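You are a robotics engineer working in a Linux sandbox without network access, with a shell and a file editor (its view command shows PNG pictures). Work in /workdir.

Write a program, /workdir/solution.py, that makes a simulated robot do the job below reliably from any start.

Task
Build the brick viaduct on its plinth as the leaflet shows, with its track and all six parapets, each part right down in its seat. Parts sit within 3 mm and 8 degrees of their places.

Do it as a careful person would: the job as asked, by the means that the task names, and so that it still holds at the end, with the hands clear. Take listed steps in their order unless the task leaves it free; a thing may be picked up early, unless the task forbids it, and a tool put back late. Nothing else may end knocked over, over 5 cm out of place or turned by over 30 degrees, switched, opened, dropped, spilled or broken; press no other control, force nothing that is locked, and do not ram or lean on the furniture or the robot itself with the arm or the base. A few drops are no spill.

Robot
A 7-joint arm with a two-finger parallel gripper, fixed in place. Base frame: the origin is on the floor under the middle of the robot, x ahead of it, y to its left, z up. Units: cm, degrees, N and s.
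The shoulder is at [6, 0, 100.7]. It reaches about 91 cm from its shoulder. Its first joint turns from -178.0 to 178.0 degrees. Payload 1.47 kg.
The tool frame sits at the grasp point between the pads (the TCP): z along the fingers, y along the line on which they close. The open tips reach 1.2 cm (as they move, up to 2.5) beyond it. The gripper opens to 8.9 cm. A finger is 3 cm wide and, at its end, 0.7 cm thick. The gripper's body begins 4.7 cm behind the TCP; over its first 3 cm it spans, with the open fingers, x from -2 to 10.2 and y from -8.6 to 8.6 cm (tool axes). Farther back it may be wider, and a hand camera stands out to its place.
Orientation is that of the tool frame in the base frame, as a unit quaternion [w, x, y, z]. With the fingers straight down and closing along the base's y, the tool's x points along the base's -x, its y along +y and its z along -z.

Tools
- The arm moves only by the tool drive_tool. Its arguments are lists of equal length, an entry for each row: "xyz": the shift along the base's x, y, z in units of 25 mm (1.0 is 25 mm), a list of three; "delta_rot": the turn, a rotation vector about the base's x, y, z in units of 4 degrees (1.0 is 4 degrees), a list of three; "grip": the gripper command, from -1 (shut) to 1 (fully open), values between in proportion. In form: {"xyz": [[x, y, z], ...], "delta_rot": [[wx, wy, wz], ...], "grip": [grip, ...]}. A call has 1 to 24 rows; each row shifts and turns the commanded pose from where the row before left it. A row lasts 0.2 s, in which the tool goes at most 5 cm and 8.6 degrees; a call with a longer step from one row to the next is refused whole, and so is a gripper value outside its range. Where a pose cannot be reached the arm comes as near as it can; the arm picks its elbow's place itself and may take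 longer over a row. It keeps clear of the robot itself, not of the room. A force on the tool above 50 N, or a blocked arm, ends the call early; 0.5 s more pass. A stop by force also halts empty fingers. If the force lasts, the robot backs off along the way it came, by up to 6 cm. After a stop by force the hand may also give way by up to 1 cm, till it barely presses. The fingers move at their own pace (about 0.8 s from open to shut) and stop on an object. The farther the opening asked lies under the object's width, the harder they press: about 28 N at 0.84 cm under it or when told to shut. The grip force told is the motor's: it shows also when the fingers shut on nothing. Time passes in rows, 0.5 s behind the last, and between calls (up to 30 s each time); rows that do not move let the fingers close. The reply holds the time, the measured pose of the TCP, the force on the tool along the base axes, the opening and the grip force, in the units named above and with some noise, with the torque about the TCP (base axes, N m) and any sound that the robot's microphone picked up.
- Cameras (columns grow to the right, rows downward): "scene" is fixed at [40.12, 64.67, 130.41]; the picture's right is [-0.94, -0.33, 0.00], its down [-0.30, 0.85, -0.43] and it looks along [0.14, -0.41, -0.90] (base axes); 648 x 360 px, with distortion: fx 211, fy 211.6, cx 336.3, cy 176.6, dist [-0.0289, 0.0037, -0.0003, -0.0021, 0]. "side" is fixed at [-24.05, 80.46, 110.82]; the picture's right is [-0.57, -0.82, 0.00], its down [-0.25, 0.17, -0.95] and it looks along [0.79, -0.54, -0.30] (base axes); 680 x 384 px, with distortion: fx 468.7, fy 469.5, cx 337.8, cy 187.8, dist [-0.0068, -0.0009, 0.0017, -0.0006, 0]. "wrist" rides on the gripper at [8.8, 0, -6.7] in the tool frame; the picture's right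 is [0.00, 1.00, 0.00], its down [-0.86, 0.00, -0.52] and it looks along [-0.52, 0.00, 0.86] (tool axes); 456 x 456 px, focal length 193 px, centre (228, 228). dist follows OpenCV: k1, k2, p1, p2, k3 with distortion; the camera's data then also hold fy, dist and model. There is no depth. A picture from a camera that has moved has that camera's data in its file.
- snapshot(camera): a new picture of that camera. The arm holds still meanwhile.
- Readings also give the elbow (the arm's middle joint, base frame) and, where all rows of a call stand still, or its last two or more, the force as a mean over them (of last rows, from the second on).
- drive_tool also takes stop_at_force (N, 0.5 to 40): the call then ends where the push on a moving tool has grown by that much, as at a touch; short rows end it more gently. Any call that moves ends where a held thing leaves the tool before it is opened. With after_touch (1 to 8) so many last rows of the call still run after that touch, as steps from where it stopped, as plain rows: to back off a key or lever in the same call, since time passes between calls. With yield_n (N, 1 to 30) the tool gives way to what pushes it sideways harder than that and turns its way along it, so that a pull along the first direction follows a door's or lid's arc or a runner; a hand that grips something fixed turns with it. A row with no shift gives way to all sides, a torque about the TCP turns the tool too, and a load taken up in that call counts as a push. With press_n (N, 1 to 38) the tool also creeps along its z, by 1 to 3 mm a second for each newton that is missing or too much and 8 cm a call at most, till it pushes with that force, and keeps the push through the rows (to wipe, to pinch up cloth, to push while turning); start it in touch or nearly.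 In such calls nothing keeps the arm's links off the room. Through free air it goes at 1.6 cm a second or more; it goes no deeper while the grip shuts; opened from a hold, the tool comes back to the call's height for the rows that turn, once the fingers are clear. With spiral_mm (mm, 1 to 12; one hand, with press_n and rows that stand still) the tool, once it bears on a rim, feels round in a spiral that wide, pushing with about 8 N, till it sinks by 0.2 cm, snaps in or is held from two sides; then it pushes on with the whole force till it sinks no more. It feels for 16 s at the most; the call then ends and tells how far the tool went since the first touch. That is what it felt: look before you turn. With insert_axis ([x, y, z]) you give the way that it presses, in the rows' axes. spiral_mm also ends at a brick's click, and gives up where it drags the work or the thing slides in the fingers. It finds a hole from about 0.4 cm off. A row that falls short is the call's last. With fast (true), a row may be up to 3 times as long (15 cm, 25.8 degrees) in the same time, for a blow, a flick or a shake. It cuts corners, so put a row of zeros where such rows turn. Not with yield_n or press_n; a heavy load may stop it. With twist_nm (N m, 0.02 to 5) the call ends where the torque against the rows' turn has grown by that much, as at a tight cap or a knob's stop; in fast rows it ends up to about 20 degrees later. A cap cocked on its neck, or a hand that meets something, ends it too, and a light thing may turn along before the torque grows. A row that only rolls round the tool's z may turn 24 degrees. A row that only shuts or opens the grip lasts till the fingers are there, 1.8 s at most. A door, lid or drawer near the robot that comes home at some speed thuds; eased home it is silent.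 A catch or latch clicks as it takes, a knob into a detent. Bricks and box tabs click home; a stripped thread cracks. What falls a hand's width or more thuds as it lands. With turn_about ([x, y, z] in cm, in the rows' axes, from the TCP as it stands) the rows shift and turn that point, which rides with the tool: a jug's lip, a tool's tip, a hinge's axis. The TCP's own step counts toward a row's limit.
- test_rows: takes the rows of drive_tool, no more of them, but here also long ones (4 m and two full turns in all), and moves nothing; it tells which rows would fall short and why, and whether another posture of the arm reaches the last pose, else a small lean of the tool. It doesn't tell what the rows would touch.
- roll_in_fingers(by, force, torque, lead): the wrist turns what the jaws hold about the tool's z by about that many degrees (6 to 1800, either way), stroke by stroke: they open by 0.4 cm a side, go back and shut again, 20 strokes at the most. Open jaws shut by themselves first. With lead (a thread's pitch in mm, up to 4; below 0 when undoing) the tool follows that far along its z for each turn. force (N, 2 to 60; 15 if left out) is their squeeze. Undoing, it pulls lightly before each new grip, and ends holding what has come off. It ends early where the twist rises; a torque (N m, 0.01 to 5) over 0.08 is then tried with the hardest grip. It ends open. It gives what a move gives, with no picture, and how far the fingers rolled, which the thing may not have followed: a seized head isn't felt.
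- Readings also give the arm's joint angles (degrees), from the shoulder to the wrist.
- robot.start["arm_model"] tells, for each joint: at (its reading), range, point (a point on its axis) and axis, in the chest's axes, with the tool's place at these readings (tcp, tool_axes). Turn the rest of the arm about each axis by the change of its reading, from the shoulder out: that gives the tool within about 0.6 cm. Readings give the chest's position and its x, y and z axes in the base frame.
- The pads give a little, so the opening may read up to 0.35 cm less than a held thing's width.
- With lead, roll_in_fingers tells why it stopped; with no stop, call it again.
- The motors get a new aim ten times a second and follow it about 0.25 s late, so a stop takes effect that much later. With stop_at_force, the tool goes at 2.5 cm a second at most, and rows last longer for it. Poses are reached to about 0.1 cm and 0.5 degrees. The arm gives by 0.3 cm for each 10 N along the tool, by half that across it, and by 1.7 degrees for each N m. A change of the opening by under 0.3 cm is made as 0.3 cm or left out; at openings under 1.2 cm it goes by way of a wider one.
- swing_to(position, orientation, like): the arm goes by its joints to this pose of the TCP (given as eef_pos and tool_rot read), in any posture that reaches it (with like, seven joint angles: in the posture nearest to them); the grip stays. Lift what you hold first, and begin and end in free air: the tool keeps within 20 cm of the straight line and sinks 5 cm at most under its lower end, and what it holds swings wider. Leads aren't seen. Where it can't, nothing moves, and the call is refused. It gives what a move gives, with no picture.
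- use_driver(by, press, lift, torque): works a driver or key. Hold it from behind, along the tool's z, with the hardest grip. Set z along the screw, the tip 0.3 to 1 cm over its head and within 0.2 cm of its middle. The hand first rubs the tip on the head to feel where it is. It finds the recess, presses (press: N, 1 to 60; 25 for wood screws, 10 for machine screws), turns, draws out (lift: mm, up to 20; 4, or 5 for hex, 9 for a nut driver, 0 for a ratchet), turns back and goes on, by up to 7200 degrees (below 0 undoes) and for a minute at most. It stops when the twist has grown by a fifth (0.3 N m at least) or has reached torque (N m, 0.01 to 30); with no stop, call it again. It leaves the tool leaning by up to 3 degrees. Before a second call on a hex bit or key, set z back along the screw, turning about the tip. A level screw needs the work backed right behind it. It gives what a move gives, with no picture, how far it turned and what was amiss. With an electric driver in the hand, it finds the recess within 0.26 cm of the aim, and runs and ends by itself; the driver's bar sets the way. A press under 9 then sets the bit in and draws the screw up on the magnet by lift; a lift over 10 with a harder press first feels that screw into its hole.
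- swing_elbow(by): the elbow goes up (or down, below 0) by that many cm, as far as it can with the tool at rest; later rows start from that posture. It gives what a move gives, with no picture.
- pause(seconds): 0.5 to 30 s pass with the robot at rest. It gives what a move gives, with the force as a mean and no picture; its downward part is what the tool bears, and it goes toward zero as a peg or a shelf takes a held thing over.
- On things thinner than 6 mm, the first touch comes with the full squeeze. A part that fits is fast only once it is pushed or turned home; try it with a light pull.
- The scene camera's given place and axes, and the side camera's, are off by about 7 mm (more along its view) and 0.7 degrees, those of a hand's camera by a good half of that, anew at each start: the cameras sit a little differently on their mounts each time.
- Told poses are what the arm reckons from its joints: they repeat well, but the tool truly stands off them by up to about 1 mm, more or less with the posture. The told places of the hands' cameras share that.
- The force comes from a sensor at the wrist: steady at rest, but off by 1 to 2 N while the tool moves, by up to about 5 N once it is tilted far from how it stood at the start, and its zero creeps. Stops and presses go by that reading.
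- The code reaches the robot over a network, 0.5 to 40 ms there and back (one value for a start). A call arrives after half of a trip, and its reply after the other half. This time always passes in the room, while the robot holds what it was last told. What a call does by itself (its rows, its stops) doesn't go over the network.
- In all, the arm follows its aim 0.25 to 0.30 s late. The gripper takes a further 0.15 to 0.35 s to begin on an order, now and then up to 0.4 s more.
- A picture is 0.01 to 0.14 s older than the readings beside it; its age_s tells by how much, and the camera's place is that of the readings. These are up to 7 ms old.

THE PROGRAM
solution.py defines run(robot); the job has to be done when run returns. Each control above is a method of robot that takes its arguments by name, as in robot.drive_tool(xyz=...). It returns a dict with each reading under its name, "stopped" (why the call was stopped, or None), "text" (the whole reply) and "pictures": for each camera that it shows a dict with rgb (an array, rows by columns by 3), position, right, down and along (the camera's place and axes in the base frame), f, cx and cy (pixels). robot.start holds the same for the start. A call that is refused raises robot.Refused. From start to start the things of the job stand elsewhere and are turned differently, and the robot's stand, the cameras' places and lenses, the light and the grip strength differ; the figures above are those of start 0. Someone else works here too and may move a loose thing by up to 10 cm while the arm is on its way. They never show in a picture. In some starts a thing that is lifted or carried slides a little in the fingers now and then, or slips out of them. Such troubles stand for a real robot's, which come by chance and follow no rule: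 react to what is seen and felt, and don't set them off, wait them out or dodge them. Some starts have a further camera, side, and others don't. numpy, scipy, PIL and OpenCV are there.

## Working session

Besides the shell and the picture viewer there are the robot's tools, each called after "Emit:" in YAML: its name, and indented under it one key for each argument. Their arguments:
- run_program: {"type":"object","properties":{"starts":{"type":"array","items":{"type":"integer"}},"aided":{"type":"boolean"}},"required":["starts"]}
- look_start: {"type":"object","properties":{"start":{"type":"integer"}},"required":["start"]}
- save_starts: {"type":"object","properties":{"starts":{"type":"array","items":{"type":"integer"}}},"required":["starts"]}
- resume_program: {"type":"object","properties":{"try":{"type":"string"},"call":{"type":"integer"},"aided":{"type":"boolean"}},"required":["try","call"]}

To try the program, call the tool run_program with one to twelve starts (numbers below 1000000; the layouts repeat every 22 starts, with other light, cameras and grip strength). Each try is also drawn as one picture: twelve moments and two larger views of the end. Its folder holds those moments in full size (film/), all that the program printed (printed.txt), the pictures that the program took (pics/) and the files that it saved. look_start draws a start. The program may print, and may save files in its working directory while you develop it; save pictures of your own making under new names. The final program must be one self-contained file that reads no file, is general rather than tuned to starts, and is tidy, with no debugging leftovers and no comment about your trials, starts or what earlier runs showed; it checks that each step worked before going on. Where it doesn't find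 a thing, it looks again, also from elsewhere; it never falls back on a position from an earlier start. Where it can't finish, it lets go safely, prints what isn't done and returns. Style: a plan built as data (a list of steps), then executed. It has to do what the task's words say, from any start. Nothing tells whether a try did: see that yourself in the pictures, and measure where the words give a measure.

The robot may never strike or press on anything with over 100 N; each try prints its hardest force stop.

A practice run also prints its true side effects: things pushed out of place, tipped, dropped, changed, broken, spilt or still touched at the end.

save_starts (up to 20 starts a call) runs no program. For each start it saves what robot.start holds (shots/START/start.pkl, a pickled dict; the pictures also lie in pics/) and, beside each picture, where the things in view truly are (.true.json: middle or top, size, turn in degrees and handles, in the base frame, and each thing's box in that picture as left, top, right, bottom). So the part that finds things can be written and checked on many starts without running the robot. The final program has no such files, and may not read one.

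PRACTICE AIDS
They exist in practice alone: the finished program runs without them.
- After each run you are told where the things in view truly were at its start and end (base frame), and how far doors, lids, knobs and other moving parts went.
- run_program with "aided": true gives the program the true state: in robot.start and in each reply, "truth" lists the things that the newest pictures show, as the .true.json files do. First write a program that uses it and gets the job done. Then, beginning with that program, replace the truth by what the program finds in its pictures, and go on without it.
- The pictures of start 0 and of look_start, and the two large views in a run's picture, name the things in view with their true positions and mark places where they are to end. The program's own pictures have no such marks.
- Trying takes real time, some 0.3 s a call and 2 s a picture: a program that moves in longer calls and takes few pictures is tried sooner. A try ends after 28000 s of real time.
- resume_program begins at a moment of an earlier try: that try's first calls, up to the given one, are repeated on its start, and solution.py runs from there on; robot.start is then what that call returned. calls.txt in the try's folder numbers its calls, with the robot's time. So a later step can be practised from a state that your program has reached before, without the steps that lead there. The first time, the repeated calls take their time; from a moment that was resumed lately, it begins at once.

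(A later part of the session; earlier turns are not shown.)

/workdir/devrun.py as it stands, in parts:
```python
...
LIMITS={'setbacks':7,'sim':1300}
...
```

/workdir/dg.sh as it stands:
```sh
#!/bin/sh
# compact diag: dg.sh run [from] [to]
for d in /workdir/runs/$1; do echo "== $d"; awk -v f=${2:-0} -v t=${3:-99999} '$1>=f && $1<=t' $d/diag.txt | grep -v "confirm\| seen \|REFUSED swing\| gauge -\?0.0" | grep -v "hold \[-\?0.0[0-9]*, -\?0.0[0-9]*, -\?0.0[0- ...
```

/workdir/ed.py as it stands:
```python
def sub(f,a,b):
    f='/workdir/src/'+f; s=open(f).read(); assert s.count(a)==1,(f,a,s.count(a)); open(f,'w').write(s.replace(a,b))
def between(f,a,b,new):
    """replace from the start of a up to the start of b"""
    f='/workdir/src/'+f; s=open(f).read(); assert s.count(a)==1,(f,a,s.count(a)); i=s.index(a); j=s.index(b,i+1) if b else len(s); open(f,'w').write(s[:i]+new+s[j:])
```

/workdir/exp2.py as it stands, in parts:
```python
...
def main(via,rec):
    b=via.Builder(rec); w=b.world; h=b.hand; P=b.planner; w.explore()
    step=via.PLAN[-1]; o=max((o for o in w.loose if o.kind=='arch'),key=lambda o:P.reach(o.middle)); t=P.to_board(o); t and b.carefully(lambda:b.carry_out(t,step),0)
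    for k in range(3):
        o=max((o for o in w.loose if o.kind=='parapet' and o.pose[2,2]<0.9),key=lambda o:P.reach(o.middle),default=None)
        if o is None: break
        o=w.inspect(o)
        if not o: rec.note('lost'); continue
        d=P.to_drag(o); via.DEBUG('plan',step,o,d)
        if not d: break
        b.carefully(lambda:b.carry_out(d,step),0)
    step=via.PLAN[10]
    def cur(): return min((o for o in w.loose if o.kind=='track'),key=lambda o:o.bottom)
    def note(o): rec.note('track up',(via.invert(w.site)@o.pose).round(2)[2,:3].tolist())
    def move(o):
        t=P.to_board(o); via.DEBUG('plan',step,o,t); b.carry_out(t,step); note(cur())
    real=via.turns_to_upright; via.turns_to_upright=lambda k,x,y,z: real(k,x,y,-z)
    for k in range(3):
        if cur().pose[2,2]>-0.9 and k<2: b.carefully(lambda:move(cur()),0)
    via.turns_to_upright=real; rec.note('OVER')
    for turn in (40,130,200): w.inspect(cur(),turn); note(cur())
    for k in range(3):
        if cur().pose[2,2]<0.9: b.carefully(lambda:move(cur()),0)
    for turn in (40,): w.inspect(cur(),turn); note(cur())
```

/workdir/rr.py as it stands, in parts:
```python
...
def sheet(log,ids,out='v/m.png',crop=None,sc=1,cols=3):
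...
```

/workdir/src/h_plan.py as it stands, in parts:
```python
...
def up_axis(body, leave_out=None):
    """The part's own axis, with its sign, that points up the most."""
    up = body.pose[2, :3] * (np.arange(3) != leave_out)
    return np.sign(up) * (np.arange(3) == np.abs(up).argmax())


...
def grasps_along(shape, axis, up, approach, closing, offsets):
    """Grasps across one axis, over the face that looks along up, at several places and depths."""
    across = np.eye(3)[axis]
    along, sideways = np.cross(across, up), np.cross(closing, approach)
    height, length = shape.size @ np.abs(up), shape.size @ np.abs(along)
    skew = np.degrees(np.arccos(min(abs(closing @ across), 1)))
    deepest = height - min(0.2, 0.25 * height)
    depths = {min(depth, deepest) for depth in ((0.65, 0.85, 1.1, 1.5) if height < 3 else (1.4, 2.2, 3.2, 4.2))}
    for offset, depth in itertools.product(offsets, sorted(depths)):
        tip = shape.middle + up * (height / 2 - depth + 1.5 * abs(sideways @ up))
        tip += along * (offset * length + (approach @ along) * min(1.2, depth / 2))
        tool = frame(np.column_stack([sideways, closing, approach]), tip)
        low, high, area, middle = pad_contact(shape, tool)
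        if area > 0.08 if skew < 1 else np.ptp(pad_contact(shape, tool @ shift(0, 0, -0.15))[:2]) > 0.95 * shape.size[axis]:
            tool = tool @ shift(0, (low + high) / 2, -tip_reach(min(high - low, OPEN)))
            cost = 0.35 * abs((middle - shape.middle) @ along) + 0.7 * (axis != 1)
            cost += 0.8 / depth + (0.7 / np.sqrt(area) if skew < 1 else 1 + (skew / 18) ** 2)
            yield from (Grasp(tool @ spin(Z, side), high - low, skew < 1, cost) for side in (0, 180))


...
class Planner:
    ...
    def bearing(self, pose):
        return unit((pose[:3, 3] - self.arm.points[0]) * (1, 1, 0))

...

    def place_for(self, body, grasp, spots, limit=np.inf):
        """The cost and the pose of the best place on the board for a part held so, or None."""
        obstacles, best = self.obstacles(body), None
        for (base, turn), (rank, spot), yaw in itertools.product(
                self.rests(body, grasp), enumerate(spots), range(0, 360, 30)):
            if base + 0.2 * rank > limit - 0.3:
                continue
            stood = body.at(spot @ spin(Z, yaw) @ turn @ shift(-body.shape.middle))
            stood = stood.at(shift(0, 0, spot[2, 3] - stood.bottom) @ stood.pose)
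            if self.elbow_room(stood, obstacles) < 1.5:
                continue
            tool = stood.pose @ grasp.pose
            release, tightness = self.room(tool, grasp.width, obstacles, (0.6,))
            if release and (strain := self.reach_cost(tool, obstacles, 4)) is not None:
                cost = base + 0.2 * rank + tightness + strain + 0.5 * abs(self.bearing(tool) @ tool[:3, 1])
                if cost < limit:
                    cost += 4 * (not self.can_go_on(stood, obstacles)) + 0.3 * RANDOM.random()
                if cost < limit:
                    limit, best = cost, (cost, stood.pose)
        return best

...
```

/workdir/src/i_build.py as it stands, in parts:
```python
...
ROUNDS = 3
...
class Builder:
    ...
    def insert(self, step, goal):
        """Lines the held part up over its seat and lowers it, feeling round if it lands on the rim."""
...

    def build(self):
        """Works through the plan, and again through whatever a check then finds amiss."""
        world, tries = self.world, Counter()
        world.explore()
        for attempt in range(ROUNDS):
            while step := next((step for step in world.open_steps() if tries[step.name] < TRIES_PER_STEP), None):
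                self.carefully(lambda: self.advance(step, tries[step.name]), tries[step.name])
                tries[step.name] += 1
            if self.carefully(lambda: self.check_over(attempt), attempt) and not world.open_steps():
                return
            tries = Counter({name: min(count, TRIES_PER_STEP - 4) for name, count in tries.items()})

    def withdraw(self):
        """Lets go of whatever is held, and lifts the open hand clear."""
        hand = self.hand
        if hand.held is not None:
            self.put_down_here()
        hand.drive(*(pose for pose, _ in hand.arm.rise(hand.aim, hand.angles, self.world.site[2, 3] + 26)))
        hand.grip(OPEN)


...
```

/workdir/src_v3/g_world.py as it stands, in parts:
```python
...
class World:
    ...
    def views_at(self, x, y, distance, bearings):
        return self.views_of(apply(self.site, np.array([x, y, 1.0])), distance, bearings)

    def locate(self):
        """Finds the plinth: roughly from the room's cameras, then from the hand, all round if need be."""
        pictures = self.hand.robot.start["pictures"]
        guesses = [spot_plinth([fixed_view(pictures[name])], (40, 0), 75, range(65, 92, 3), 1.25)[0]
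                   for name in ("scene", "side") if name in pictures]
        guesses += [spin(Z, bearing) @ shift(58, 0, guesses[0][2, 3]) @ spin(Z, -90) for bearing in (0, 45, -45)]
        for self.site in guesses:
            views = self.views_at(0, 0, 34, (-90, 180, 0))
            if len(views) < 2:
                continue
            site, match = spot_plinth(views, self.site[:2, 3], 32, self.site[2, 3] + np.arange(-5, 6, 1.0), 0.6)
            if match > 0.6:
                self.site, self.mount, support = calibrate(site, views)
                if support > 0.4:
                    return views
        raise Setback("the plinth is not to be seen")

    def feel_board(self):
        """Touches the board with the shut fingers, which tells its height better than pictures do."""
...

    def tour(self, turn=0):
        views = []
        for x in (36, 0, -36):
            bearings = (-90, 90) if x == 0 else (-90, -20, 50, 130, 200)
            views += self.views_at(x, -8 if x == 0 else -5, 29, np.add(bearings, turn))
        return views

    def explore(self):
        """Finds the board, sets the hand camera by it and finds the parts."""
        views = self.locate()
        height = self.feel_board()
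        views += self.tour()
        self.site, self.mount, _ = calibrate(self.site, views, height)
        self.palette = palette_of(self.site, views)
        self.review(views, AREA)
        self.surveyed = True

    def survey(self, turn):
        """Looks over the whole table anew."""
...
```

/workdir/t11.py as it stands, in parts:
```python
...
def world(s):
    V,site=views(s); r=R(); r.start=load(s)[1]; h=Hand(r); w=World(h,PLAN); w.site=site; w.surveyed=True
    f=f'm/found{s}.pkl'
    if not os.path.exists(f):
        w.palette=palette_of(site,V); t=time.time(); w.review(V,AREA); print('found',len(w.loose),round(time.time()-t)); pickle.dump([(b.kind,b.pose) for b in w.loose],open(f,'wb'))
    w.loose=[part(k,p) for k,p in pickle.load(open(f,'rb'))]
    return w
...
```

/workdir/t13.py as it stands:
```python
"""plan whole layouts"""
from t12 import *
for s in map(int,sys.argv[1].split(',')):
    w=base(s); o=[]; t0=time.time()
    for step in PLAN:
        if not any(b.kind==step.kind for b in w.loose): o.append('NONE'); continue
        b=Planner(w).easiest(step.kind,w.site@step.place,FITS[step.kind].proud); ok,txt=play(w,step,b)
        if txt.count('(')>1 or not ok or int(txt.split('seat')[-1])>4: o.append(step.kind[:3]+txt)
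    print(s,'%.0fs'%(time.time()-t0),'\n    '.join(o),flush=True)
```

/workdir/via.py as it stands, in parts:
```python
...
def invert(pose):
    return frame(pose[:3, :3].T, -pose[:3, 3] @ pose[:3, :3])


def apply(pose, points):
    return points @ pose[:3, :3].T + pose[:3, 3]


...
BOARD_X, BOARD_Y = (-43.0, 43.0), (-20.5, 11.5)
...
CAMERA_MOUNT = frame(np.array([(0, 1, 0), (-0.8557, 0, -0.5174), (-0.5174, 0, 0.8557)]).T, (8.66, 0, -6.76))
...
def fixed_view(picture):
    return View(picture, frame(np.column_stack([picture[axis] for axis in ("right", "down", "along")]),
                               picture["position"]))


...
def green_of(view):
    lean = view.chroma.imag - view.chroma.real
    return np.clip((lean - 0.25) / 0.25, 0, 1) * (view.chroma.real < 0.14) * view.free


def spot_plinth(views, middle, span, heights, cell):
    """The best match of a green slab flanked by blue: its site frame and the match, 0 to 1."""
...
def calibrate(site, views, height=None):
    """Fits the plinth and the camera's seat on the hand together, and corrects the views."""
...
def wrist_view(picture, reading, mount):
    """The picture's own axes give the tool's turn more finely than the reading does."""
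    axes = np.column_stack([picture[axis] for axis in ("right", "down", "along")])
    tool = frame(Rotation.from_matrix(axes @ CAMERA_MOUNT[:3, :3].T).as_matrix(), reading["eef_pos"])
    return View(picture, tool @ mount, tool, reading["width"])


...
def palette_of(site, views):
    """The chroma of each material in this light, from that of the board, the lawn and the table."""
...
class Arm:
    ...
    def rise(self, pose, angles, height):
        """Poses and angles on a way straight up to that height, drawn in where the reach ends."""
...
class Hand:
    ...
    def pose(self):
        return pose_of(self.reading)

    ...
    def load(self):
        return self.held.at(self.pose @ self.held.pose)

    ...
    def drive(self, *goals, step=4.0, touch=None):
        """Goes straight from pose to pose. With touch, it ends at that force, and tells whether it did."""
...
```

Emit:
run_program:
  starts: [19,13,18,7]
  aided: true

```text
start 19: the program ran to its end; ended at 362 s after 203 calls; force stops 0; side effects: none; picture: runs/020_start19/film.png
truly, at the start (base frame, cm): viaduct abutment middle [29.4, 57.8, 81.6], turned -103.0 degrees; viaduct pier middle [15.4, 51.8, 79.4], turned -26.0 degrees; viaduct track middle [42.4, 26.9, 76.3], turned -45.0 degrees; viaduct abutment middle [42.1, 58.6, 81.6], turned 55.0 degrees; viaduct pier middle [39.4, 50.7, 80.6], turned 135.0 degrees; viaduct track middle [54.4, 14.8, 76.3], turned -45.0 degrees; viaduct arch middle [82.0, 18.4, 77.6], turned -45.0 degrees; deck slab middle [21.9, 49.5, 75.8], turned 45.0 degrees; parapet wall middle [89.6, -3.1, 74.9], turned 99.0 degrees; parapet wall middle [73.8, -6.6, 76.4], turned -45.0 degrees; viaduct arch middle [89.5, 7.5, 77.6], turned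 90.0 degrees; deck slab middle [27.9, 43.5, 75.8], turned 45.0 degrees; parapet wall middle [68.3, 4.5, 76.4], turned -45.0 degrees; parapet wall middle [76.7, -3.8, 76.4], turned -45.0 degrees; viaduct arch middle [74.2, 12.9, 77.6], turned 5.0 degrees; deck slab middle [34.4, 36.6, 75.8], turned 70.0 degrees
truly, at the end (base frame, cm): viaduct abutment middle [29.4, 57.8, 81.6], turned -103.0 degrees; viaduct pier middle [15.4, 51.8, 79.4], turned -26.0 degrees; viaduct track middle [42.4, 26.9, 76.3], turned -42.0 degrees; viaduct abutment middle [42.1, 58.6, 81.6], turned 55.0 degrees; viaduct pier middle [39.4, 50.7, 80.6], turned 135.0 degrees; viaduct track middle [36.7, 32.8, 76.9], turned 15.0 degrees; viaduct arch middle [82.0, 18.4, 77.6], turned -45.0 degrees; deck slab middle [21.9, 49.5, 75.8], turned 45.0 degrees; parapet wall middle [88.7, -9.5, 74.3], turned 98.0 degrees; parapet wall middle [73.8, -6.6, 76.4], turned -45.0 degrees; viaduct arch middle [50.5, 27.1, 77.6], turned -53.0 degrees; deck slab middle [27.9, 43.5, 75.8], turned 45.0 degrees; parapet wall middle [68.3, 4.5, 76.4], turned -45.0 degrees; parapet wall middle [76.7, -3.8, 76.4], turned -45.0 degrees; viaduct arch middle [74.2, 12.9, 77.6], turned 5.0 degrees; deck slab middle [34.4, 36.5, 75.8], turned 70.0 degrees
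calls 203 sim 362 real 330 cpu 59

start 13: the program ran to its end; ended at 487 s after 283 calls; force stops 0; side effects: vd track0 on the floor; picture: runs/020_start13/film.png
truly, at the start (base frame, cm): viaduct abutment middle [24.0, 49.6, 81.6], turned -135.0 degrees; viaduct pier middle [17.3, 47.6, 80.6], turned -95.0 degrees; viaduct track middle [35.4, 19.8, 76.3], turned -45.0 degrees; viaduct abutment middle [37.8, 45.5, 81.6], turned 44.0 degrees; viaduct pier middle [31.7, 40.7, 80.6], turned 121.0 degrees; viaduct track middle [47.4, 7.8, 76.3], turned -45.0 degrees; viaduct arch middle [75.0, 11.3, 77.6], turned -45.0 degrees; deck slab middle [10.0, 42.6, 75.8], turned 130.0 degrees; parapet wall middle [58.4, -5.4, 76.4], turned -45.0 degrees; parapet wall middle [66.8, -13.7, 76.4], turned -45.0 degrees; viaduct arch middle [84.4, -1.7, 77.6], turned 37.0 degrees; deck slab middle [20.9, 36.4, 75.8], turned 45.0 degrees; parapet wall middle [74.9, 0.5, 76.0], turned -54.0 degrees; parapet wall middle [75.9, -15.5, 75.1], turned 123.0 degrees; viaduct arch middle [67.5, 6.4, 77.6], turned 59.0 degrees; deck slab middle [26.9, 30.4, 75.8], turned 45.0 degrees
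truly, at the end (base frame, cm): viaduct abutment middle [24.0, 49.6, 81.6], turned -135.0 degrees; viaduct pier middle [17.3, 47.6, 80.6], turned -95.0 degrees; viaduct track middle [30.9, -12.0, 0.4], turned -160.0 degrees; viaduct abutment middle [37.8, 45.5, 81.6], turned 44.0 degrees; viaduct pier middle [31.7, 40.7, 80.6], turned 121.0 degrees; viaduct track middle [47.3, 7.8, 76.3], turned -45.0 degrees; viaduct arch middle [75.0, 11.3, 77.6], turned -45.0 degrees; deck slab middle [10.0, 42.6, 75.8], turned 130.0 degrees; parapet wall middle [58.4, -5.4, 76.4], turned -45.0 degrees; parapet wall middle [66.8, -13.7, 76.4], turned -45.0 degrees; viaduct arch middle [30.8, 54.1, 77.6], turned -75.0 degrees; deck slab middle [20.9, 36.4, 75.8], turned 45.0 degrees; parapet wall middle [74.9, 0.5, 76.0], turned -54.0 degrees; parapet wall middle [82.7, -26.0, 74.3], turned 122.0 degrees; viaduct arch middle [67.5, 6.4, 77.6], turned 59.0 degrees; deck slab middle [26.9, 30.4, 75.8], turned 45.0 degrees
the fingers missed a track
calls 283 sim 487 real 417 cpu 49

start 18: the program ran to its end; ended at 300 s after 176 calls; force stops 0; side effects: none; picture: runs/020_start18/film.png
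truly, at the start (base frame, cm): viaduct abutment middle [14.6, 50.9, 81.6], turned 47.0 degrees; viaduct pier middle [20.7, 52.7, 80.6], turned 43.0 degrees; viaduct track middle [21.2, 33.9, 76.3], turned -45.0 degrees; viaduct abutment middle [21.2, 65.1, 81.6], turned -45.0 degrees; viaduct pier middle [2.0, 59.3, 80.6], turned -153.0 degrees; viaduct track middle [33.2, 21.9, 76.3], turned -45.0 degrees; viaduct arch middle [60.8, 25.5, 77.6], turned -45.0 degrees; deck slab middle [-4.7, 55.5, 75.8], turned -35.0 degrees; parapet wall middle [44.3, 8.8, 76.4], turned -45.0 degrees; parapet wall middle [63.9, 10.8, 76.0], turned -141.0 degrees; viaduct arch middle [68.9, 17.3, 77.6], turned -45.0 degrees; deck slab middle [12.0, 61.7, 75.8], turned 32.0 degrees; parapet wall middle [70.1, 4.5, 74.3], turned 17.0 degrees; parapet wall middle [55.4, 3.3, 76.4], turned -45.0 degrees; viaduct arch middle [51.5, 15.8, 77.6], turned -144.0 degrees; deck slab middle [9.1, 40.4, 75.8], turned 59.0 degrees
truly, at the end (base frame, cm): viaduct abutment middle [14.6, 50.9, 81.6], turned 47.0 degrees; viaduct pier middle [20.7, 52.7, 80.6], turned 43.0 degrees; viaduct track middle [21.2, 33.9, 76.3], turned -45.0 degrees; viaduct abutment middle [21.2, 65.1, 81.6], turned -45.0 degrees; viaduct pier middle [2.0, 59.3, 80.6], turned -153.0 degrees; viaduct track middle [6.5, 48.7, 76.4], turned 116.0 degrees; viaduct arch middle [60.8, 25.5, 77.6], turned -45.0 degrees; deck slab middle [-4.7, 55.5, 75.8], turned -35.0 degrees; parapet wall middle [44.3, 8.8, 76.4], turned -45.0 degrees; parapet wall middle [63.9, 10.8, 76.0], turned -141.0 degrees; viaduct arch middle [60.1, 14.1, 77.6], turned 45.0 degrees; deck slab middle [12.0, 61.7, 75.8], turned 32.0 degrees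; parapet wall middle [75.2, 5.9, 74.3], turned 17.0 degrees; parapet wall middle [55.4, 3.3, 76.4], turned -45.0 degrees; viaduct arch middle [51.5, 15.8, 77.6], turned -144.0 degrees; deck slab middle [9.1, 40.3, 75.8], turned 58.0 degrees
calls 176 sim 300 real 278 cpu 42

start 7: the program ran to its end; ended at 353 s after 192 calls; force stops 0; side effects: none; picture: runs/020_start7/film.png
truly, at the start (base frame, cm): viaduct abutment middle [22.6, 70.7, 81.6], turned -45.0 degrees; viaduct pier middle [15.0, 62.9, 80.6], turned 144.0 degrees; viaduct track middle [28.3, 33.9, 76.3], turned -45.0 degrees; viaduct abutment middle [29.0, 53.1, 81.6], turned 142.0 degrees; viaduct pier middle [25.0, 64.0, 80.6], turned 158.0 degrees; viaduct track middle [40.3, 21.9, 76.3], turned -45.0 degrees; viaduct arch middle [67.9, 25.5, 77.6], turned -45.0 degrees; deck slab middle [6.2, 56.1, 75.8], turned -94.0 degrees; parapet wall middle [51.3, 8.8, 76.4], turned -45.0 degrees; parapet wall middle [67.6, -3.8, 74.8], turned 18.0 degrees; viaduct arch middle [85.6, 14.6, 76.4], turned 62.0 degrees; deck slab middle [13.8, 50.6, 75.8], turned 45.0 degrees; parapet wall middle [54.2, 11.6, 76.4], turned -45.0 degrees; parapet wall middle [62.5, 3.3, 76.4], turned -45.0 degrees; viaduct arch middle [60.1, 20.2, 77.6], turned 45.0 degrees; deck slab middle [19.8, 44.5, 75.8], turned 45.0 degrees
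truly, at the end (base frame, cm): viaduct abutment middle [22.6, 70.7, 81.6], turned -45.0 degrees; viaduct pier middle [15.0, 62.9, 80.6], turned 144.0 degrees; viaduct track middle [28.3, 33.9, 76.3], turned -45.0 degrees; viaduct abutment middle [29.0, 53.1, 81.6], turned 142.0 degrees; viaduct pier middle [25.0, 64.0, 80.6], turned 158.0 degrees; viaduct track middle [47.2, 16.3, 75.6], turned 73.0 degrees; viaduct arch middle [67.9, 25.5, 77.6], turned -45.0 degrees; deck slab middle [6.2, 56.1, 75.8], turned -94.0 degrees; parapet wall middle [51.3, 8.8, 76.4], turned -45.0 degrees; parapet wall middle [67.6, -3.8, 74.8], turned 18.0 degrees; viaduct arch middle [67.2, 14.2, 77.6], turned 164.0 degrees; deck slab middle [13.8, 50.6, 75.8], turned 45.0 degrees; parapet wall middle [54.2, 11.6, 76.4], turned -45.0 degrees; parapet wall middle [62.5, 3.3, 76.4], turned -45.0 degrees; viaduct arch middle [60.1, 20.2, 77.6], turned 46.0 degrees; deck slab middle [19.8, 44.5, 75.8], turned 45.0 degrees
calls 192 sim 353 real 303 cpu 44
```

```bash
cd /workdir; ./dg.sh '020*'
```

```text
== /workdir/runs/020_start13
 58 138 stand arc(-35.9,5.51,2.44 y-30 t0) 0.03
 81 171 P par(45.1,-11.84,-0.11 y168 t87) drag [3.4,-0.7] t20
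 101 199 P par(47.6,-12.23,-0.91 y168 t90) drag [1.6,-5.8] t20
 121 230 P par(49.0,-17.91,-0.91 y167 t90) drag [0.4,-1.4] t20
 135 256 P tra(-8.4,-15.52,1.10 y0 t0) tra(15.00,-9.50,6.73 y180 t90) cost 6.7 w2.5 o4.3 t32>58 sq1
 154 287 stand tra(15.0,-9.49,6.82 y-152 t90) 0.09
 165 307 track up [0.24,-0.14,0.96]
 165 307 P tra(11.0,-6.70,2.25 y116 t16) tra(15.00,-9.50,6.73 y-180 t90) cost 4.4 w2.5 o4.3 t33>44 sq1
 178 329 hold [-0.14,0.02,0.02] [-0.1,-0.2,0.1] [1.05,0.67,0.73,0.89,0.93,0.87] e[-0.09,0.09,0.09] t90
 181 334 stand tra(15.0,-9.51,6.75 y33 t90) 0.02
 190 349 track up [0.21,-0.48,-0.85]
 190 349 OVER
 196 358 track up [0.05,-0.03,-1.0]
 202 366 track up [0.05,-0.09,-0.99]
 208 373 track up [0.05,-0.09,-0.99]
 208 373 P tra(22.8,-10.99,1.02 y-10 t174) tra(15.00,-9.50,6.73 y0 t90) cost 7.6 w2.8 o4.6 t32>62 sq0
 214 386 !! the fingers missed a track
 223 397 P tra(22.9,-10.77,0.85 y-3 t179) tra(15.00,-9.50,6.73 y-30 t90) cost 7.4 w2.5 o4.3 t20>70 sq1
 242 427 stand tra(15.0,-9.52,6.62 y60 t90) -0.12
 253 444 track up [-1.0,-0.0,0.0]
 253 444 P tra(15.0,-9.59,6.73 y113 t90) tra(9.00,-9.50,0.40 y-0 t0) cost 7.8 w2.5 o4.3 t46>44 sq1
 268 464 stand tra(8.9,-9.45,6.78 y59 t90) 0.05
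 277 480 MISSING ['track']
 277 480 track up [-0.0,-0.0,1.0]
 283 487 MISSING ['track']
 283 487 track up [0.0,0.0,1.0]
== /workdir/runs/020_start18
 54 111 stand arc(32.9,-2.03,2.48 y90 t0) 0.08
 69 141 P par(46.9,-1.72,-0.91 y62 t90) drag [3.0,5.2] t0
 89 176 P par(49.5,2.81,-0.91 y62 t90) None
 89 176 P tra(8.5,-15.48,1.10 y-0 t0) tra(-18.00,-9.50,6.73 y0 t90) cost 6.8 w2.5 o4.3 t32>58 sq1
 96 189 gauge -0.23
 101 194 hold [-0.19,0.01,-0.11] [-0.1,0.2,-0.1] [1.11,1.0,0.98,0.66,0.85] e[0.05,0.02,-0.04] t0
 109 208 stand tra(-18.0,-9.50,6.70 y25 t90) -0.02
 120 224 track up [-0.96,0.01,0.3]
 120 224 P tra(-20.0,-9.55,6.54 y2 t73) tra(-33.00,-14.50,6.56 y167 t73) cost 13.1 w2.8 o4.6 t0>0 sq0
 130 236 hold [-0.34,0.37,-0.45] [-4.3,2.3,2.6] [0.56,0.4,0.42,0.44,0.43,0.54,1.01,0.78] e[-0.22,0.08,0.4] t73
 138 251 stand tra(-33.0,-14.53,6.97 y150 t72) 0.38
 148 265 track up [-0.94,-0.08,0.33]
 148 265 OVER
 154 273 track up [-0.0,-0.0,1.0]
 160 280 track up [0.0,0.0,1.0]
 168 288 track up [-0.11,-0.05,0.99]
 176 300 track up [-0.11,-0.08,0.99]
== /workdir/runs/020_start19
 49 117 hold [-1.51,0.22,4.18] [1.8,3.8,-3.6] [0.66,0.39,0.4,0.53,0.52,0.7,0.71,0.35] 
 57 133 stand arc(-3.0,-9.51,2.38 y-0 t0) -0.02
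 74 154 P par(46.0,-3.29,-0.19 y144 t84) drag [2.8,-2.1] t38
 98 194 P par(46.8,-3.91,-0.91 y143 t90) drag [3.0,-5.2] t38
 124 242 P par(49.9,-8.54,-0.91 y143 t90) None
 124 242 P tra(8.4,-15.48,1.10 y-0 t0) tra(-12.00,-9.50,6.73 y-150 t90) cost 6.3 w2.6 o4.4 t32>59 sq0
 132 256 gauge -0.23
 137 260 hold [-0.18,0.25,-0.04] [-6.9,0.9,-4.6] [0.59,0.26,0.5,0.48,0.57,0.9,0.69] e[0.1,0.07,-0.09] t2
 145 275 stand tra(-11.9,-9.47,6.72 y78 t90) -0.0
 155 291 track up [-1.0,0.0,0.02]
 155 291 P tra(-11.9,-9.45,6.75 y39 t89) tra(-12.00,-9.50,6.74 y54 t89) cost 11.7 w2.5 o4.3 t1>1 sq1
 170 313 stand tra(-12.0,-9.47,6.76 y48 t89) 0.02
 179 328 track up [-0.95,-0.26,-0.17]
 179 328 OVER
 185 335 track up [-0.8,-0.6,-0.02]
 191 343 track up [0.0,0.0,1.0]
 197 352 track up [-0.0,-0.0,1.0]
 203 362 track up [0.0,0.0,1.0]
== /workdir/runs/020_start7
 48 100 hold [0.04,-0.1,0.07] [0.5,0.9,2.5] [0.7,0.6,0.53,0.52,0.76,0.37,0.61] e[-0.06,0.01,-0.03] t0
 52 106 hold [0.03,-0.02,-0.03] [-0.0,0.2,1.2] [1.02,0.37,0.94,0.84,0.71] e[0.03,-0.01,-0.01] t0
 55 111 stand arc(33.0,-2.02,2.42 y-150 t0) 0.02
 72 139 P par(45.8,-3.72,-0.25 y37 t96) drag [2.8,2.1] t20
 93 181 P par(46.8,-3.04,-0.91 y37 t90) drag [2.9,-0.8] t20
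 113 222 P par(49.4,-3.64,-0.91 y37 t90) None
 113 222 P tra(8.4,-15.51,1.10 y0 t0) tra(15.00,-9.50,6.73 y-150 t90) cost 6.4 w2.6 o4.4 t32>59 sq0
 122 236 gauge -0.24
 127 240 hold [-0.26,0.19,0.12] [-14.6,-0.3,3.7] [0.61,0.51,0.48,0.42,0.6,0.91,0.71] e[0.08,0.14,-0.16] t2
 135 258 stand tra(15.0,-9.49,6.63 y-18 t90) -0.11
 144 268 track up [-0.42,-0.03,-0.91]
 144 268 OVER
 150 284 track up [-0.2,0.09,-0.97]
 156 291 track up [-0.2,0.16,-0.97]
 162 299 track up [-0.2,0.18,-0.96]
 162 299 P tra(14.2,-7.85,1.75 y-131 t164) tra(15.00,-9.50,6.73 y30 t90) cost 5.7 w2.5 o4.3 t23>58 sq1
 176 321 stand tra(15.0,-9.49,6.74 y107 t90) -0.0
 186 338 track up [0.0,0.0,1.0]
 192 353 track up [0.0,-0.0,1.0]
```

```bash
cd /workdir && python - <<'E'
from ed import *
sub('h_plan.py','''                cost = base + 0.2 * rank + tightness + strain + 0.5 * abs(self.bearing(tool) @ tool[:3, 1])
''','''                cost = base + 0.2 * rank + tightness + strain + 0.5 * abs(self.bearing(tool) @ tool[:3, 1])
                cost += self.overhang(stood)
''')
sub('h_plan.py','''    def place_for(self''','''    def overhang(self, body):
        """How far a thin part that stands on its end would reach past the board's long edges if it fell over."""
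        thin, height = body.shape.size.argmin(), body.shape.size @ np.abs(up_axis(body))
        if height < 10 * body.shape.size[thin]:
            return 0
        ends = apply(invert(self.world.site), body.middle + np.outer((-1, 1), 1.3 * height * body.pose[:3, thin]))
        return max(BOARD_Y[0] - ends[:, 1].min(), ends[:, 1].max() - BOARD_Y[1], 0)

    def place_for(self''')
sub('i_build.py','''        world.explore()
        for attempt in range(ROUNDS):''','''        self.explore()
        for attempt in range(ROUNDS):''')
sub('i_build.py','''    def build(self):''','''    def explore(self):
        """Finds the board and the parts, from other viewpoints if that goes wrong."""
        for attempt in range(ROUNDS - 1):
            try:
                return self.world.explore(turn=20 * attempt)
            except Setback as setback:
                print(setback)
                self.withdraw()
        return self.world.explore(turn=-20)

    def build(self):''')
sub('i_build.py','''        hand.drive(*(pose for pose, _ in hand.arm.rise(hand.aim, hand.angles, self.world.site[2, 3] + 26)))
''','''        hand.drive(*(pose for pose, _ in hand.arm.rise(hand.aim, hand.angles, hand.robot.start["eef_pos"][2])))
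''')
sub('g_world.py','''    def locate(self):''','''    def locate(self, turn):''')
sub('g_world.py','self.views_at(0, 0, 34, (-90, 180, 0))','self.views_at(0, 0, 34, np.add((-90, 180, 0), turn))')
sub('g_world.py','def tour(self, turn=0):','def tour(self, turn):')
sub('g_world.py','''    def explore(self):''','''    def explore(self, turn):''')
sub('g_world.py','''        views = self.locate()
        height = self.feel_board()
        views += self.tour()''','''        views = self.locate(turn)
        height = self.feel_board()
        views += self.tour(turn)''')
E
sh mk.sh; sed -i 's/w.explore()/b.explore()/' exp2.py; python - <<'E'
import pickle,glob
print(sorted((int(f.split('/')[1]),pickle.load(open(f,'rb'))['eef_pos']) for f in glob.glob('shots/*/start.pkl')))
E
cat > solution.py <<'E'
import sys; sys.path.insert(0,'/workdir')
import devrun
devrun.LIMITS.update(setbacks=16,sim=2400)
def run(robot): devrun.run(robot)
E
timeout 500 python t13.py 1,2,20
```

```text
[(0, [44.85, -11.34, 102.17]), (1, [37.96, 9.55, 108.33]), (2, [45.26, -9.53, 103.75]), (3, [39.27, -24.43, 106.55]), (4, [17.6, 35.7, 101.63]), (5, [43.72, 9.19, 108.98]), (6, [14.35, 32.94, 102.43]), (7, [18.49, 40.55, 110.17]), (8, [43.77, -17.99, 104.97]), (9, [17.27, 37.28, 106.84]), (10, [32.81, 33.14, 101.75]), (11, [29.55, 32.26, 104.88]), (12, [39.12, -2.58, 108.8]), (13, [38.93, 24.98, 106.12]), (14, [25.9, -29.13, 104.55]), (15, [40.19, 35.22, 105.95]), (16, [39.04, 36.42, 106.45]), (17, [42.78, 0.46, 110.18]), (18, [53.14, -5.02, 102.37]), (19, [40.88, 19.0, 108.6]), (20, [25.23, 39.45, 101.63]), (21, [51.96, -8.11, 102.59]), (22, [45.3, -5.37, 107.04]), (23, [23.64, 42.92, 100.05]), (24, [20.35, 30.95, 108.27]), (25, [22.58, -36.68, 104.48]), (44, [44.3, 29.77, 100.6]), (45, [43.49, -15.99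, 106.93])]
1 25s pie(-50,-5,-1.2)y- [4.0 t32>58](-33,6,0.0)z+ seat1
    arc(26,6,-0.0)z+ [2.5 t14>14 skew](-33,6,0.0)z+ seat1
    arc(37,6,-0.0)z+ [5.6 t34>35 skew](-33,6,0.0)z+ seat1
    par(39,-11,-0.2)y- drag t19(14,-11,0.0)y- [7.8 t31>59 skew](-33,-4,0.0)x- [5.5 t46>44](-33,-4,0.0)z+ seat2
    par(45,-3,-1.2)y+ [8.0 t31>49 skew](-33,-4,0.0)x- seat7
2 18s pie(-53,-4,-1.2)y- [6.8 t19>69](-33,6,0.0)z+ seat1
    par(42,-3,-0.0)z+ [3.0 t7>7 skew](-36,-9,0.0)z+ seat2
20 20s arc(43,11,-1.2)z+ [4.7 t24>24 skew](27,0,0.0)z+ seat1
```

```bash
cd /workdir && python - <<'E'
from ed import *
sub('h_plan.py','''            cost += 0.8 / depth + (0.7 / np.sqrt(area) if skew < 1 else 1 + (skew / 18) ** 2)
''','''            cost += 0.8 / depth + (0.7 / np.sqrt(area) if skew < 1 else 1 + (skew / 18) ** 2 + 5 * (height < 1))
''')
E
sh mk.sh; timeout 500 python t13.py 1,12,4
```

```text
1 25s pie(-50,-5,-1.2)y- [4.0 t32>58](-33,6,0.0)z+ seat1
    arc(26,6,-0.0)z+ [2.5 t14>14 skew](-33,6,0.0)z+ seat1
    arc(37,6,-0.0)z+ [5.6 t34>35 skew](-33,6,0.0)z+ seat1
    par(39,-11,-0.2)y- drag t19(14,-11,0.0)y- [8.0 t20>69](-33,-4,0.0)x- seat7
    par(45,-3,-1.2)y+ [8.7 t34>46](-33,-4,0.0)x- seat7
12 17s par(45,-5,-1.2)y+ [16.0 t31>61 skew](-33,1,0.0)x- seat6
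4 19s dec(-44,-13,-1.3)z+ [11.4 t0>0 skew](-36,-2,0.0)z+ seat2
    par(37,-11,-0.0)y- drag t0(14,-11,0.0)y- [8.0 t20>69](-33,-2,0.0)x- seat7
    par(46,-18,-1.2)y+ [8.5 t20>70](-33,-2,0.0)x- seat6
```

Emit:
run_program:
  starts: [23,26,24,42]
  aided: true

```text
start 23: the program ran to its end; ended at 170 s after 93 calls; force stops 0; side effects: none; picture: runs/021_start23/film.png
truly, at the start (base frame, cm): viaduct abutment middle [34.6, 57.9, 81.6], turned -111.0 degrees; viaduct pier middle [30.4, 50.2, 80.6], turned -45.0 degrees; viaduct track middle [42.4, 19.8, 76.3], turned -45.0 degrees; viaduct abutment middle [45.2, 46.8, 81.6], turned 67.0 degrees; viaduct pier middle [20.7, 56.9, 76.4], turned 56.0 degrees; viaduct track middle [54.4, 7.8, 76.3], turned -45.0 degrees; viaduct arch middle [82.0, 11.3, 77.6], turned -45.0 degrees; deck slab middle [21.1, 45.9, 75.8], turned -57.0 degrees; parapet wall middle [65.5, -5.4, 76.4], turned -45.0 degrees; parapet wall middle [73.8, -13.7, 76.4], turned -45.0 degrees; viaduct arch middle [90.2, 3.2, 77.6], turned -45.0 degrees; deck slab middle [27.9, 36.4, 75.8], turned 45.0 degrees; parapet wall middle [68.3, -2.5, 76.4], turned -45.0 degrees; parapet wall middle [79.6, -10.8, 75.8], turned 141.0 degrees; viaduct arch middle [80.3, 1.1, 77.6], turned -45.0 degrees; deck slab middle [30.3, 26.4, 75.8], turned 28.0 degrees
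truly, at the end (base frame, cm): viaduct abutment middle [34.6, 57.9, 81.6], turned -111.0 degrees; viaduct pier middle [30.4, 50.2, 80.6], turned -45.0 degrees; viaduct track middle [42.4, 19.8, 76.3], turned -45.0 degrees; viaduct abutment middle [45.2, 46.8, 81.6], turned 67.0 degrees; viaduct pier middle [20.7, 56.9, 76.4], turned 56.0 degrees; viaduct track middle [54.4, 7.8, 76.3], turned -45.0 degrees; viaduct arch middle [82.0, 11.3, 77.6], turned -45.0 degrees; deck slab middle [21.1, 45.9, 75.8], turned -57.0 degrees; parapet wall middle [65.5, -5.4, 76.4], turned -45.0 degrees; parapet wall middle [73.8, -13.7, 76.4], turned -45.0 degrees; viaduct arch middle [90.2, 3.2, 77.6], turned -45.0 degrees; deck slab middle [27.9, 36.4, 75.8], turned 45.0 degrees; parapet wall middle [68.3, -2.5, 76.4], turned -45.0 degrees; parapet wall middle [79.6, -10.8, 75.8], turned 141.0 degrees; viaduct arch middle [80.3, 1.1, 77.6], turned -45.0 degrees; deck slab middle [30.3, 26.4, 75.8], turned 28.0 degrees
the plinth is not to be seen
the plinth is not to be seen
given up: the plinth is not to be seen
not done: left abutment, right abutment, left pier, right pier, left arch, middle arch, right arch, middle deck, left deck, right deck, left track, right track, far left parapet, far middle parapet, far right parapet, near left parapet, near middle parapet, near right parapet
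calls 93 sim 170 real 140 cpu 33

start 26: the program ran to its end; ended at 1044 s after 649 calls; force stops 0; side effects: none; picture: runs/021_start26/film.png
truly, at the start (base frame, cm): viaduct abutment middle [23.5, 50.9, 81.6], turned 43.0 degrees; viaduct pier middle [37.5, 46.5, 80.6], turned -46.0 degrees; viaduct track middle [35.4, 19.8, 76.3], turned -45.0 degrees; viaduct abutment middle [33.5, 39.1, 81.6], turned -83.0 degrees; viaduct pier middle [31.6, 48.0, 80.6], turned -63.0 degrees; viaduct track middle [47.4, 7.8, 76.3], turned -45.0 degrees; viaduct arch middle [75.0, 11.3, 77.6], turned -45.0 degrees; deck slab middle [11.9, 46.7, 75.4], turned 41.0 degrees; parapet wall middle [58.4, -5.4, 76.4], turned -45.0 degrees; parapet wall middle [80.7, -10.8, 74.8], turned 42.0 degrees; viaduct arch middle [85.6, -0.7, 77.0], turned -25.0 degrees; deck slab middle [17.9, 39.2, 75.8], turned -32.0 degrees; parapet wall middle [61.2, -2.5, 76.4], turned -45.0 degrees; parapet wall middle [72.3, -21.0, 74.3], turned 177.0 degrees; viaduct arch middle [73.2, 1.1, 77.6], turned -45.0 degrees; deck slab middle [26.9, 30.4, 75.8], turned 45.0 degrees
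truly, at the end (base frame, cm): viaduct abutment middle [62.6, 14.5, 83.0], turned 135.0 degrees; viaduct pier middle [49.2, 27.9, 82.0], turned -45.0 degrees; viaduct track middle [57.2, 20.0, 88.5], turned -45.0 degrees; viaduct abutment middle [42.1, 35.0, 83.0], turned -45.0 degrees; viaduct pier middle [55.5, 21.6, 82.0], turned -45.0 degrees; viaduct track middle [47.6, 29.6, 88.5], turned -45.0 degrees; viaduct arch middle [46.0, 31.2, 85.2], turned -45.0 degrees; deck slab middle [58.7, 18.4, 87.8], turned 135.0 degrees; parapet wall middle [47.6, 32.8, 88.8], turned -45.0 degrees; parapet wall middle [44.4, 29.6, 88.8], turned -45.0 degrees; viaduct arch middle [58.8, 18.4, 85.2], turned -45.0 degrees; deck slab middle [52.4, 24.8, 87.8], turned -45.0 degrees; parapet wall middle [54.0, 26.4, 88.8], turned -46.0 degrees; parapet wall middle [57.1, 16.8, 88.8], turned -45.0 degrees; viaduct arch middle [52.4, 24.8, 85.2], turned -45.0 degrees; deck slab middle [46.0, 31.2, 87.8], turned 135.0 degrees
the viaduct is built
calls 649 sim 1044 real 920 cpu 58

start 24: the program ran to its end; ended at 919 s after 592 calls; force stops 0; side effects: none; picture: runs/021_start24/film.png
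truly, at the start (base frame, cm): viaduct abutment middle [29.1, 63.7, 81.6], turned -162.0 degrees; viaduct pier middle [12.2, 66.2, 76.4], turned -129.0 degrees; viaduct track middle [35.4, 26.9, 76.3], turned -45.0 degrees; viaduct abutment middle [26.2, 53.0, 81.6], turned -143.0 degrees; viaduct pier middle [37.9, 49.9, 80.6], turned -22.0 degrees; viaduct track middle [47.4, 14.8, 76.3], turned -45.0 degrees; viaduct arch middle [75.0, 18.4, 77.6], turned -45.0 degrees; deck slab middle [11.3, 54.0, 75.4], turned -3.0 degrees; parapet wall middle [58.4, 1.7, 76.4], turned -45.0 degrees; parapet wall middle [66.8, -6.6, 76.4], turned -45.0 degrees; viaduct arch middle [83.1, 10.3, 77.6], turned -45.0 degrees; deck slab middle [20.9, 43.5, 75.8], turned 45.0 degrees; parapet wall middle [80.5, 0.1, 76.0], turned -84.0 degrees; parapet wall middle [69.6, -3.8, 76.4], turned -45.0 degrees; viaduct arch middle [69.9, 9.9, 77.6], turned -17.0 degrees; deck slab middle [26.9, 37.5, 75.8], turned 45.0 degrees
truly, at the end (base frame, cm): viaduct abutment middle [62.6, 21.6, 83.0], turned 135.0 degrees; viaduct pier middle [55.5, 28.7, 82.0], turned 135.0 degrees; viaduct track middle [47.5, 36.7, 88.5], turned -45.0 degrees; viaduct abutment middle [42.1, 42.1, 83.0], turned -45.0 degrees; viaduct pier middle [49.2, 35.0, 82.0], turned -45.0 degrees; viaduct track middle [57.1, 27.1, 88.5], turned -45.0 degrees; viaduct arch middle [52.4, 31.9, 85.2], turned -45.0 degrees; deck slab middle [52.3, 31.9, 87.8], turned -45.0 degrees; parapet wall middle [47.7, 39.8, 88.8], turned -45.0 degrees; parapet wall middle [44.4, 36.6, 88.8], turned -45.0 degrees; viaduct arch middle [58.8, 25.4, 85.2], turned -45.0 degrees; deck slab middle [58.8, 25.4, 87.8], turned -45.0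 degrees; parapet wall middle [57.1, 23.8, 88.8], turned -45.0 degrees; parapet wall middle [60.4, 27.1, 88.8], turned -45.0 degrees; viaduct arch middle [46.0, 38.2, 85.2], turned -45.0 degrees; deck slab middle [46.0, 38.2, 87.8], turned 135.0 degrees
the viaduct is built
calls 592 sim 919 real 816 cpu 61

start 42: the program ran to its end; ended at 877 s after 570 calls; force stops 0; side effects: none; picture: runs/021_start42/film.png
truly, at the start (base frame, cm): viaduct abutment middle [26.2, 60.1, 81.6], turned -45.0 degrees; viaduct pier middle [13.3, 45.3, 80.6], turned -39.0 degrees; viaduct track middle [31.8, 23.3, 76.3], turned -45.0 degrees; viaduct abutment middle [6.7, 45.8, 81.6], turned -31.0 degrees; viaduct pier middle [9.8, 53.4, 79.4], turned -66.0 degrees; viaduct track middle [43.8, 11.3, 76.3], turned -45.0 degrees; viaduct arch middle [71.4, 14.8, 77.6], turned -45.0 degrees; deck slab middle [27.3, 44.5, 75.8], turned 107.0 degrees; parapet wall middle [72.8, -13.6, 74.8], turned -107.0 degrees; parapet wall middle [63.2, -10.2, 76.4], turned -45.0 degrees; viaduct arch middle [87.1, 5.4, 76.4], turned 75.0 degrees; deck slab middle [17.3, 40.0, 75.8], turned 45.0 degrees; parapet wall middle [57.7, 1.0, 76.4], turned -45.0 degrees; parapet wall middle [68.0, -6.3, 76.0], turned 126.0 degrees; viaduct arch middle [69.7, 4.6, 77.6], turned -45.0 degrees; deck slab middle [22.1, 32.2, 75.8], turned 51.0 degrees
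truly, at the end (base frame, cm): viaduct abutment middle [38.6, 38.5, 83.0], turned -45.0 degrees; viaduct pier middle [45.7, 31.5, 82.0], turned -45.0 degrees; viaduct track middle [53.7, 23.5, 88.5], turned -45.0 degrees; viaduct abutment middle [59.1, 18.0, 83.0], turned 135.0 degrees; viaduct pier middle [52.0, 25.1, 82.0], turned -45.0 degrees; viaduct track middle [44.1, 33.1, 88.5], turned -45.0 degrees; viaduct arch middle [42.4, 34.7, 85.2], turned -45.0 degrees; deck slab middle [48.9, 28.3, 87.8], turned 135.0 degrees; parapet wall middle [40.9, 33.1, 88.8], turned -45.0 degrees; parapet wall middle [50.6, 30.0, 88.8], turned -45.0 degrees; viaduct arch middle [55.3, 21.9, 85.2], turned 135.0 degrees; deck slab middle [42.5, 34.7, 87.8], turned -45.0 degrees; parapet wall middle [44.1, 36.4, 88.8], turned -45.0 degrees; parapet wall middle [53.6, 20.3, 88.8], turned 135.0 degrees; viaduct arch middle [48.9, 28.3, 85.2], turned -45.0 degrees; deck slab middle [55.3, 21.9, 87.8], turned 135.0 degrees
a pier has left the fingers
the viaduct is built
calls 570 sim 877 real 798 cpu 69
```

```bash
cd /workdir; cat > q7.py <<'E'
import sys,rr,numpy as np
from via import *
start,log=rr.load(sys.argv[1])
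ids=[i for i in range(1,len(log)) if log[i][0]=='snapshot'][:3]
def view(i,mount=CAMERA_MOUNT):
    j=i-1
    while isinstance(log[j][2],str) or log[j][0]=='snapshot': j-=1
    return wrist_view(rr.pic(log[i][2]),log[j][2],mount)
V=[view(i) for i in ids]
g=spot_plinth([fixed_view(start['pictures']['scene'])], (40, 0), 75, range(65, 92, 3), 1.25); print(g[0][:3,3],g[1])
site,match=spot_plinth(V,g[0][:2,3],32,g[0][2,3]+np.arange(-5,6,1.0),0.6); print(site[:3,3],site[:2,0],match)
print(calibrate(site,V)[2])
rr.sheet(log,ids)
im=cv2.imread('v/m.png'); gr=np.hstack([np.uint8(255*np.dstack([(v.chroma.real < -0.04) * (v.chroma.imag < 0),green_of(v),0*v.free])) for v in V]); cv2.imwrite('v/m.png',cv2.resize(np.vstack([im,gr]),None,fx=.8,fy=.8))
print(palette_of(site,V).round(2))
E
python q7.py 021_start23
```

```text
[58.75 23.75 74.8 ] 0.78373783826828
[59.15 24.75 75.6 ] [ 0.70710678 -0.70710678] 0.5738579630851746
0.8522471907235082
[-0.03-0.13j  0.19+0.1j   0.39+0.19j  0.22+0.24j  0.31+0.32j  0.3 +0.36j
 -0.  +0.75j]
```

View /workdir/v/m.png

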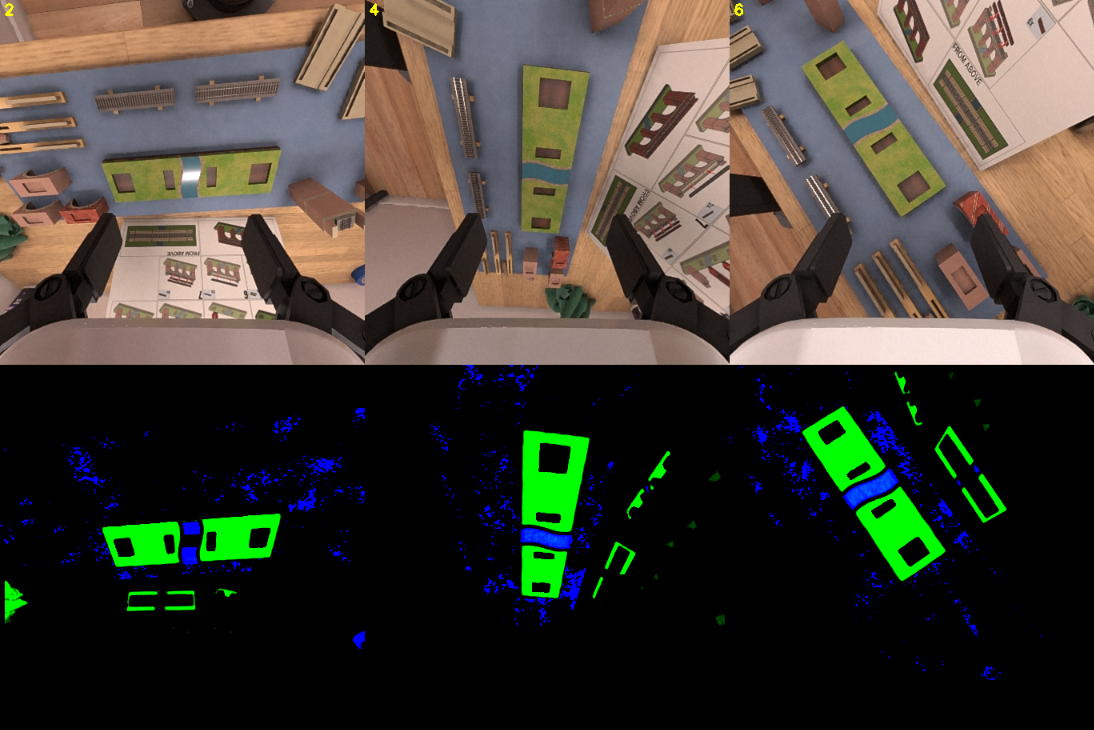

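Emit:
save_starts:
  starts: [100,101,102,103,104,105,106,107,108,109,110,111,112,113,114,115,116,117,118,119]

```text
shots/100: start.pkl, pics/000_scene.true.json, pics/000_wrist.true.json, pics/000_side.true.json
shots/101: start.pkl, pics/000_scene.true.json, pics/000_wrist.true.json, pics/000_side.true.json
shots/102: start.pkl, pics/000_scene.true.json, pics/000_wrist.true.json, pics/000_side.true.json
shots/103: start.pkl, pics/000_scene.true.json, pics/000_wrist.true.json, pics/000_side.true.json
shots/104: start.pkl, pics/000_scene.true.json, pics/000_wrist.true.json, pics/000_side.true.json
shots/105: start.pkl, pics/000_scene.true.json, pics/000_wrist.true.json, pics/000_side.true.json
shots/106: start.pkl, pics/000_scene.true.json, pics/000_wrist.true.json, pics/000_side.true.json
shots/107: start.pkl, pics/000_scene.true.json, pics/000_wrist.true.json, pics/000_side.true.json
shots/108: start.pkl, pics/000_scene.true.json, pics/000_wrist.true.json, pics/000_side.true.json
shots/109: start.pkl, pics/000_scene.true.json, pics/000_wrist.true.json, pics/000_side.true.json
shots/110: start.pkl, pics/000_scene.true.json, pics/000_wrist.true.json, pics/000_side.true.json
shots/111: start.pkl, pics/000_scene.true.json, pics/000_wrist.true.json, pics/000_side.true.json
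shots/112: start.pkl, pics/000_scene.true.json, pics/000_wrist.true.json, pics/000_side.true.json
shots/113: start.pkl, pics/000_scene.true.json, pics/000_wrist.true.json, pics/000_side.true.json
shots/114: start.pkl, pics/000_scene.true.json, pics/000_wrist.true.json, pics/000_side.true.json
shots/115: start.pkl, pics/000_scene.true.json, pics/000_wrist.true.json, pics/000_side.true.json
shots/116: start.pkl, pics/000_scene.true.json, pics/000_wrist.true.json, pics/000_side.true.json
shots/117: start.pkl, pics/000_scene.true.json, pics/000_wrist.true.json, pics/000_side.true.json
shots/118: start.pkl, pics/000_scene.true.json, pics/000_wrist.true.json, pics/000_side.true.json
shots/119: start.pkl, pics/000_scene.true.json, pics/000_wrist.true.json, pics/000_side.true.json
```

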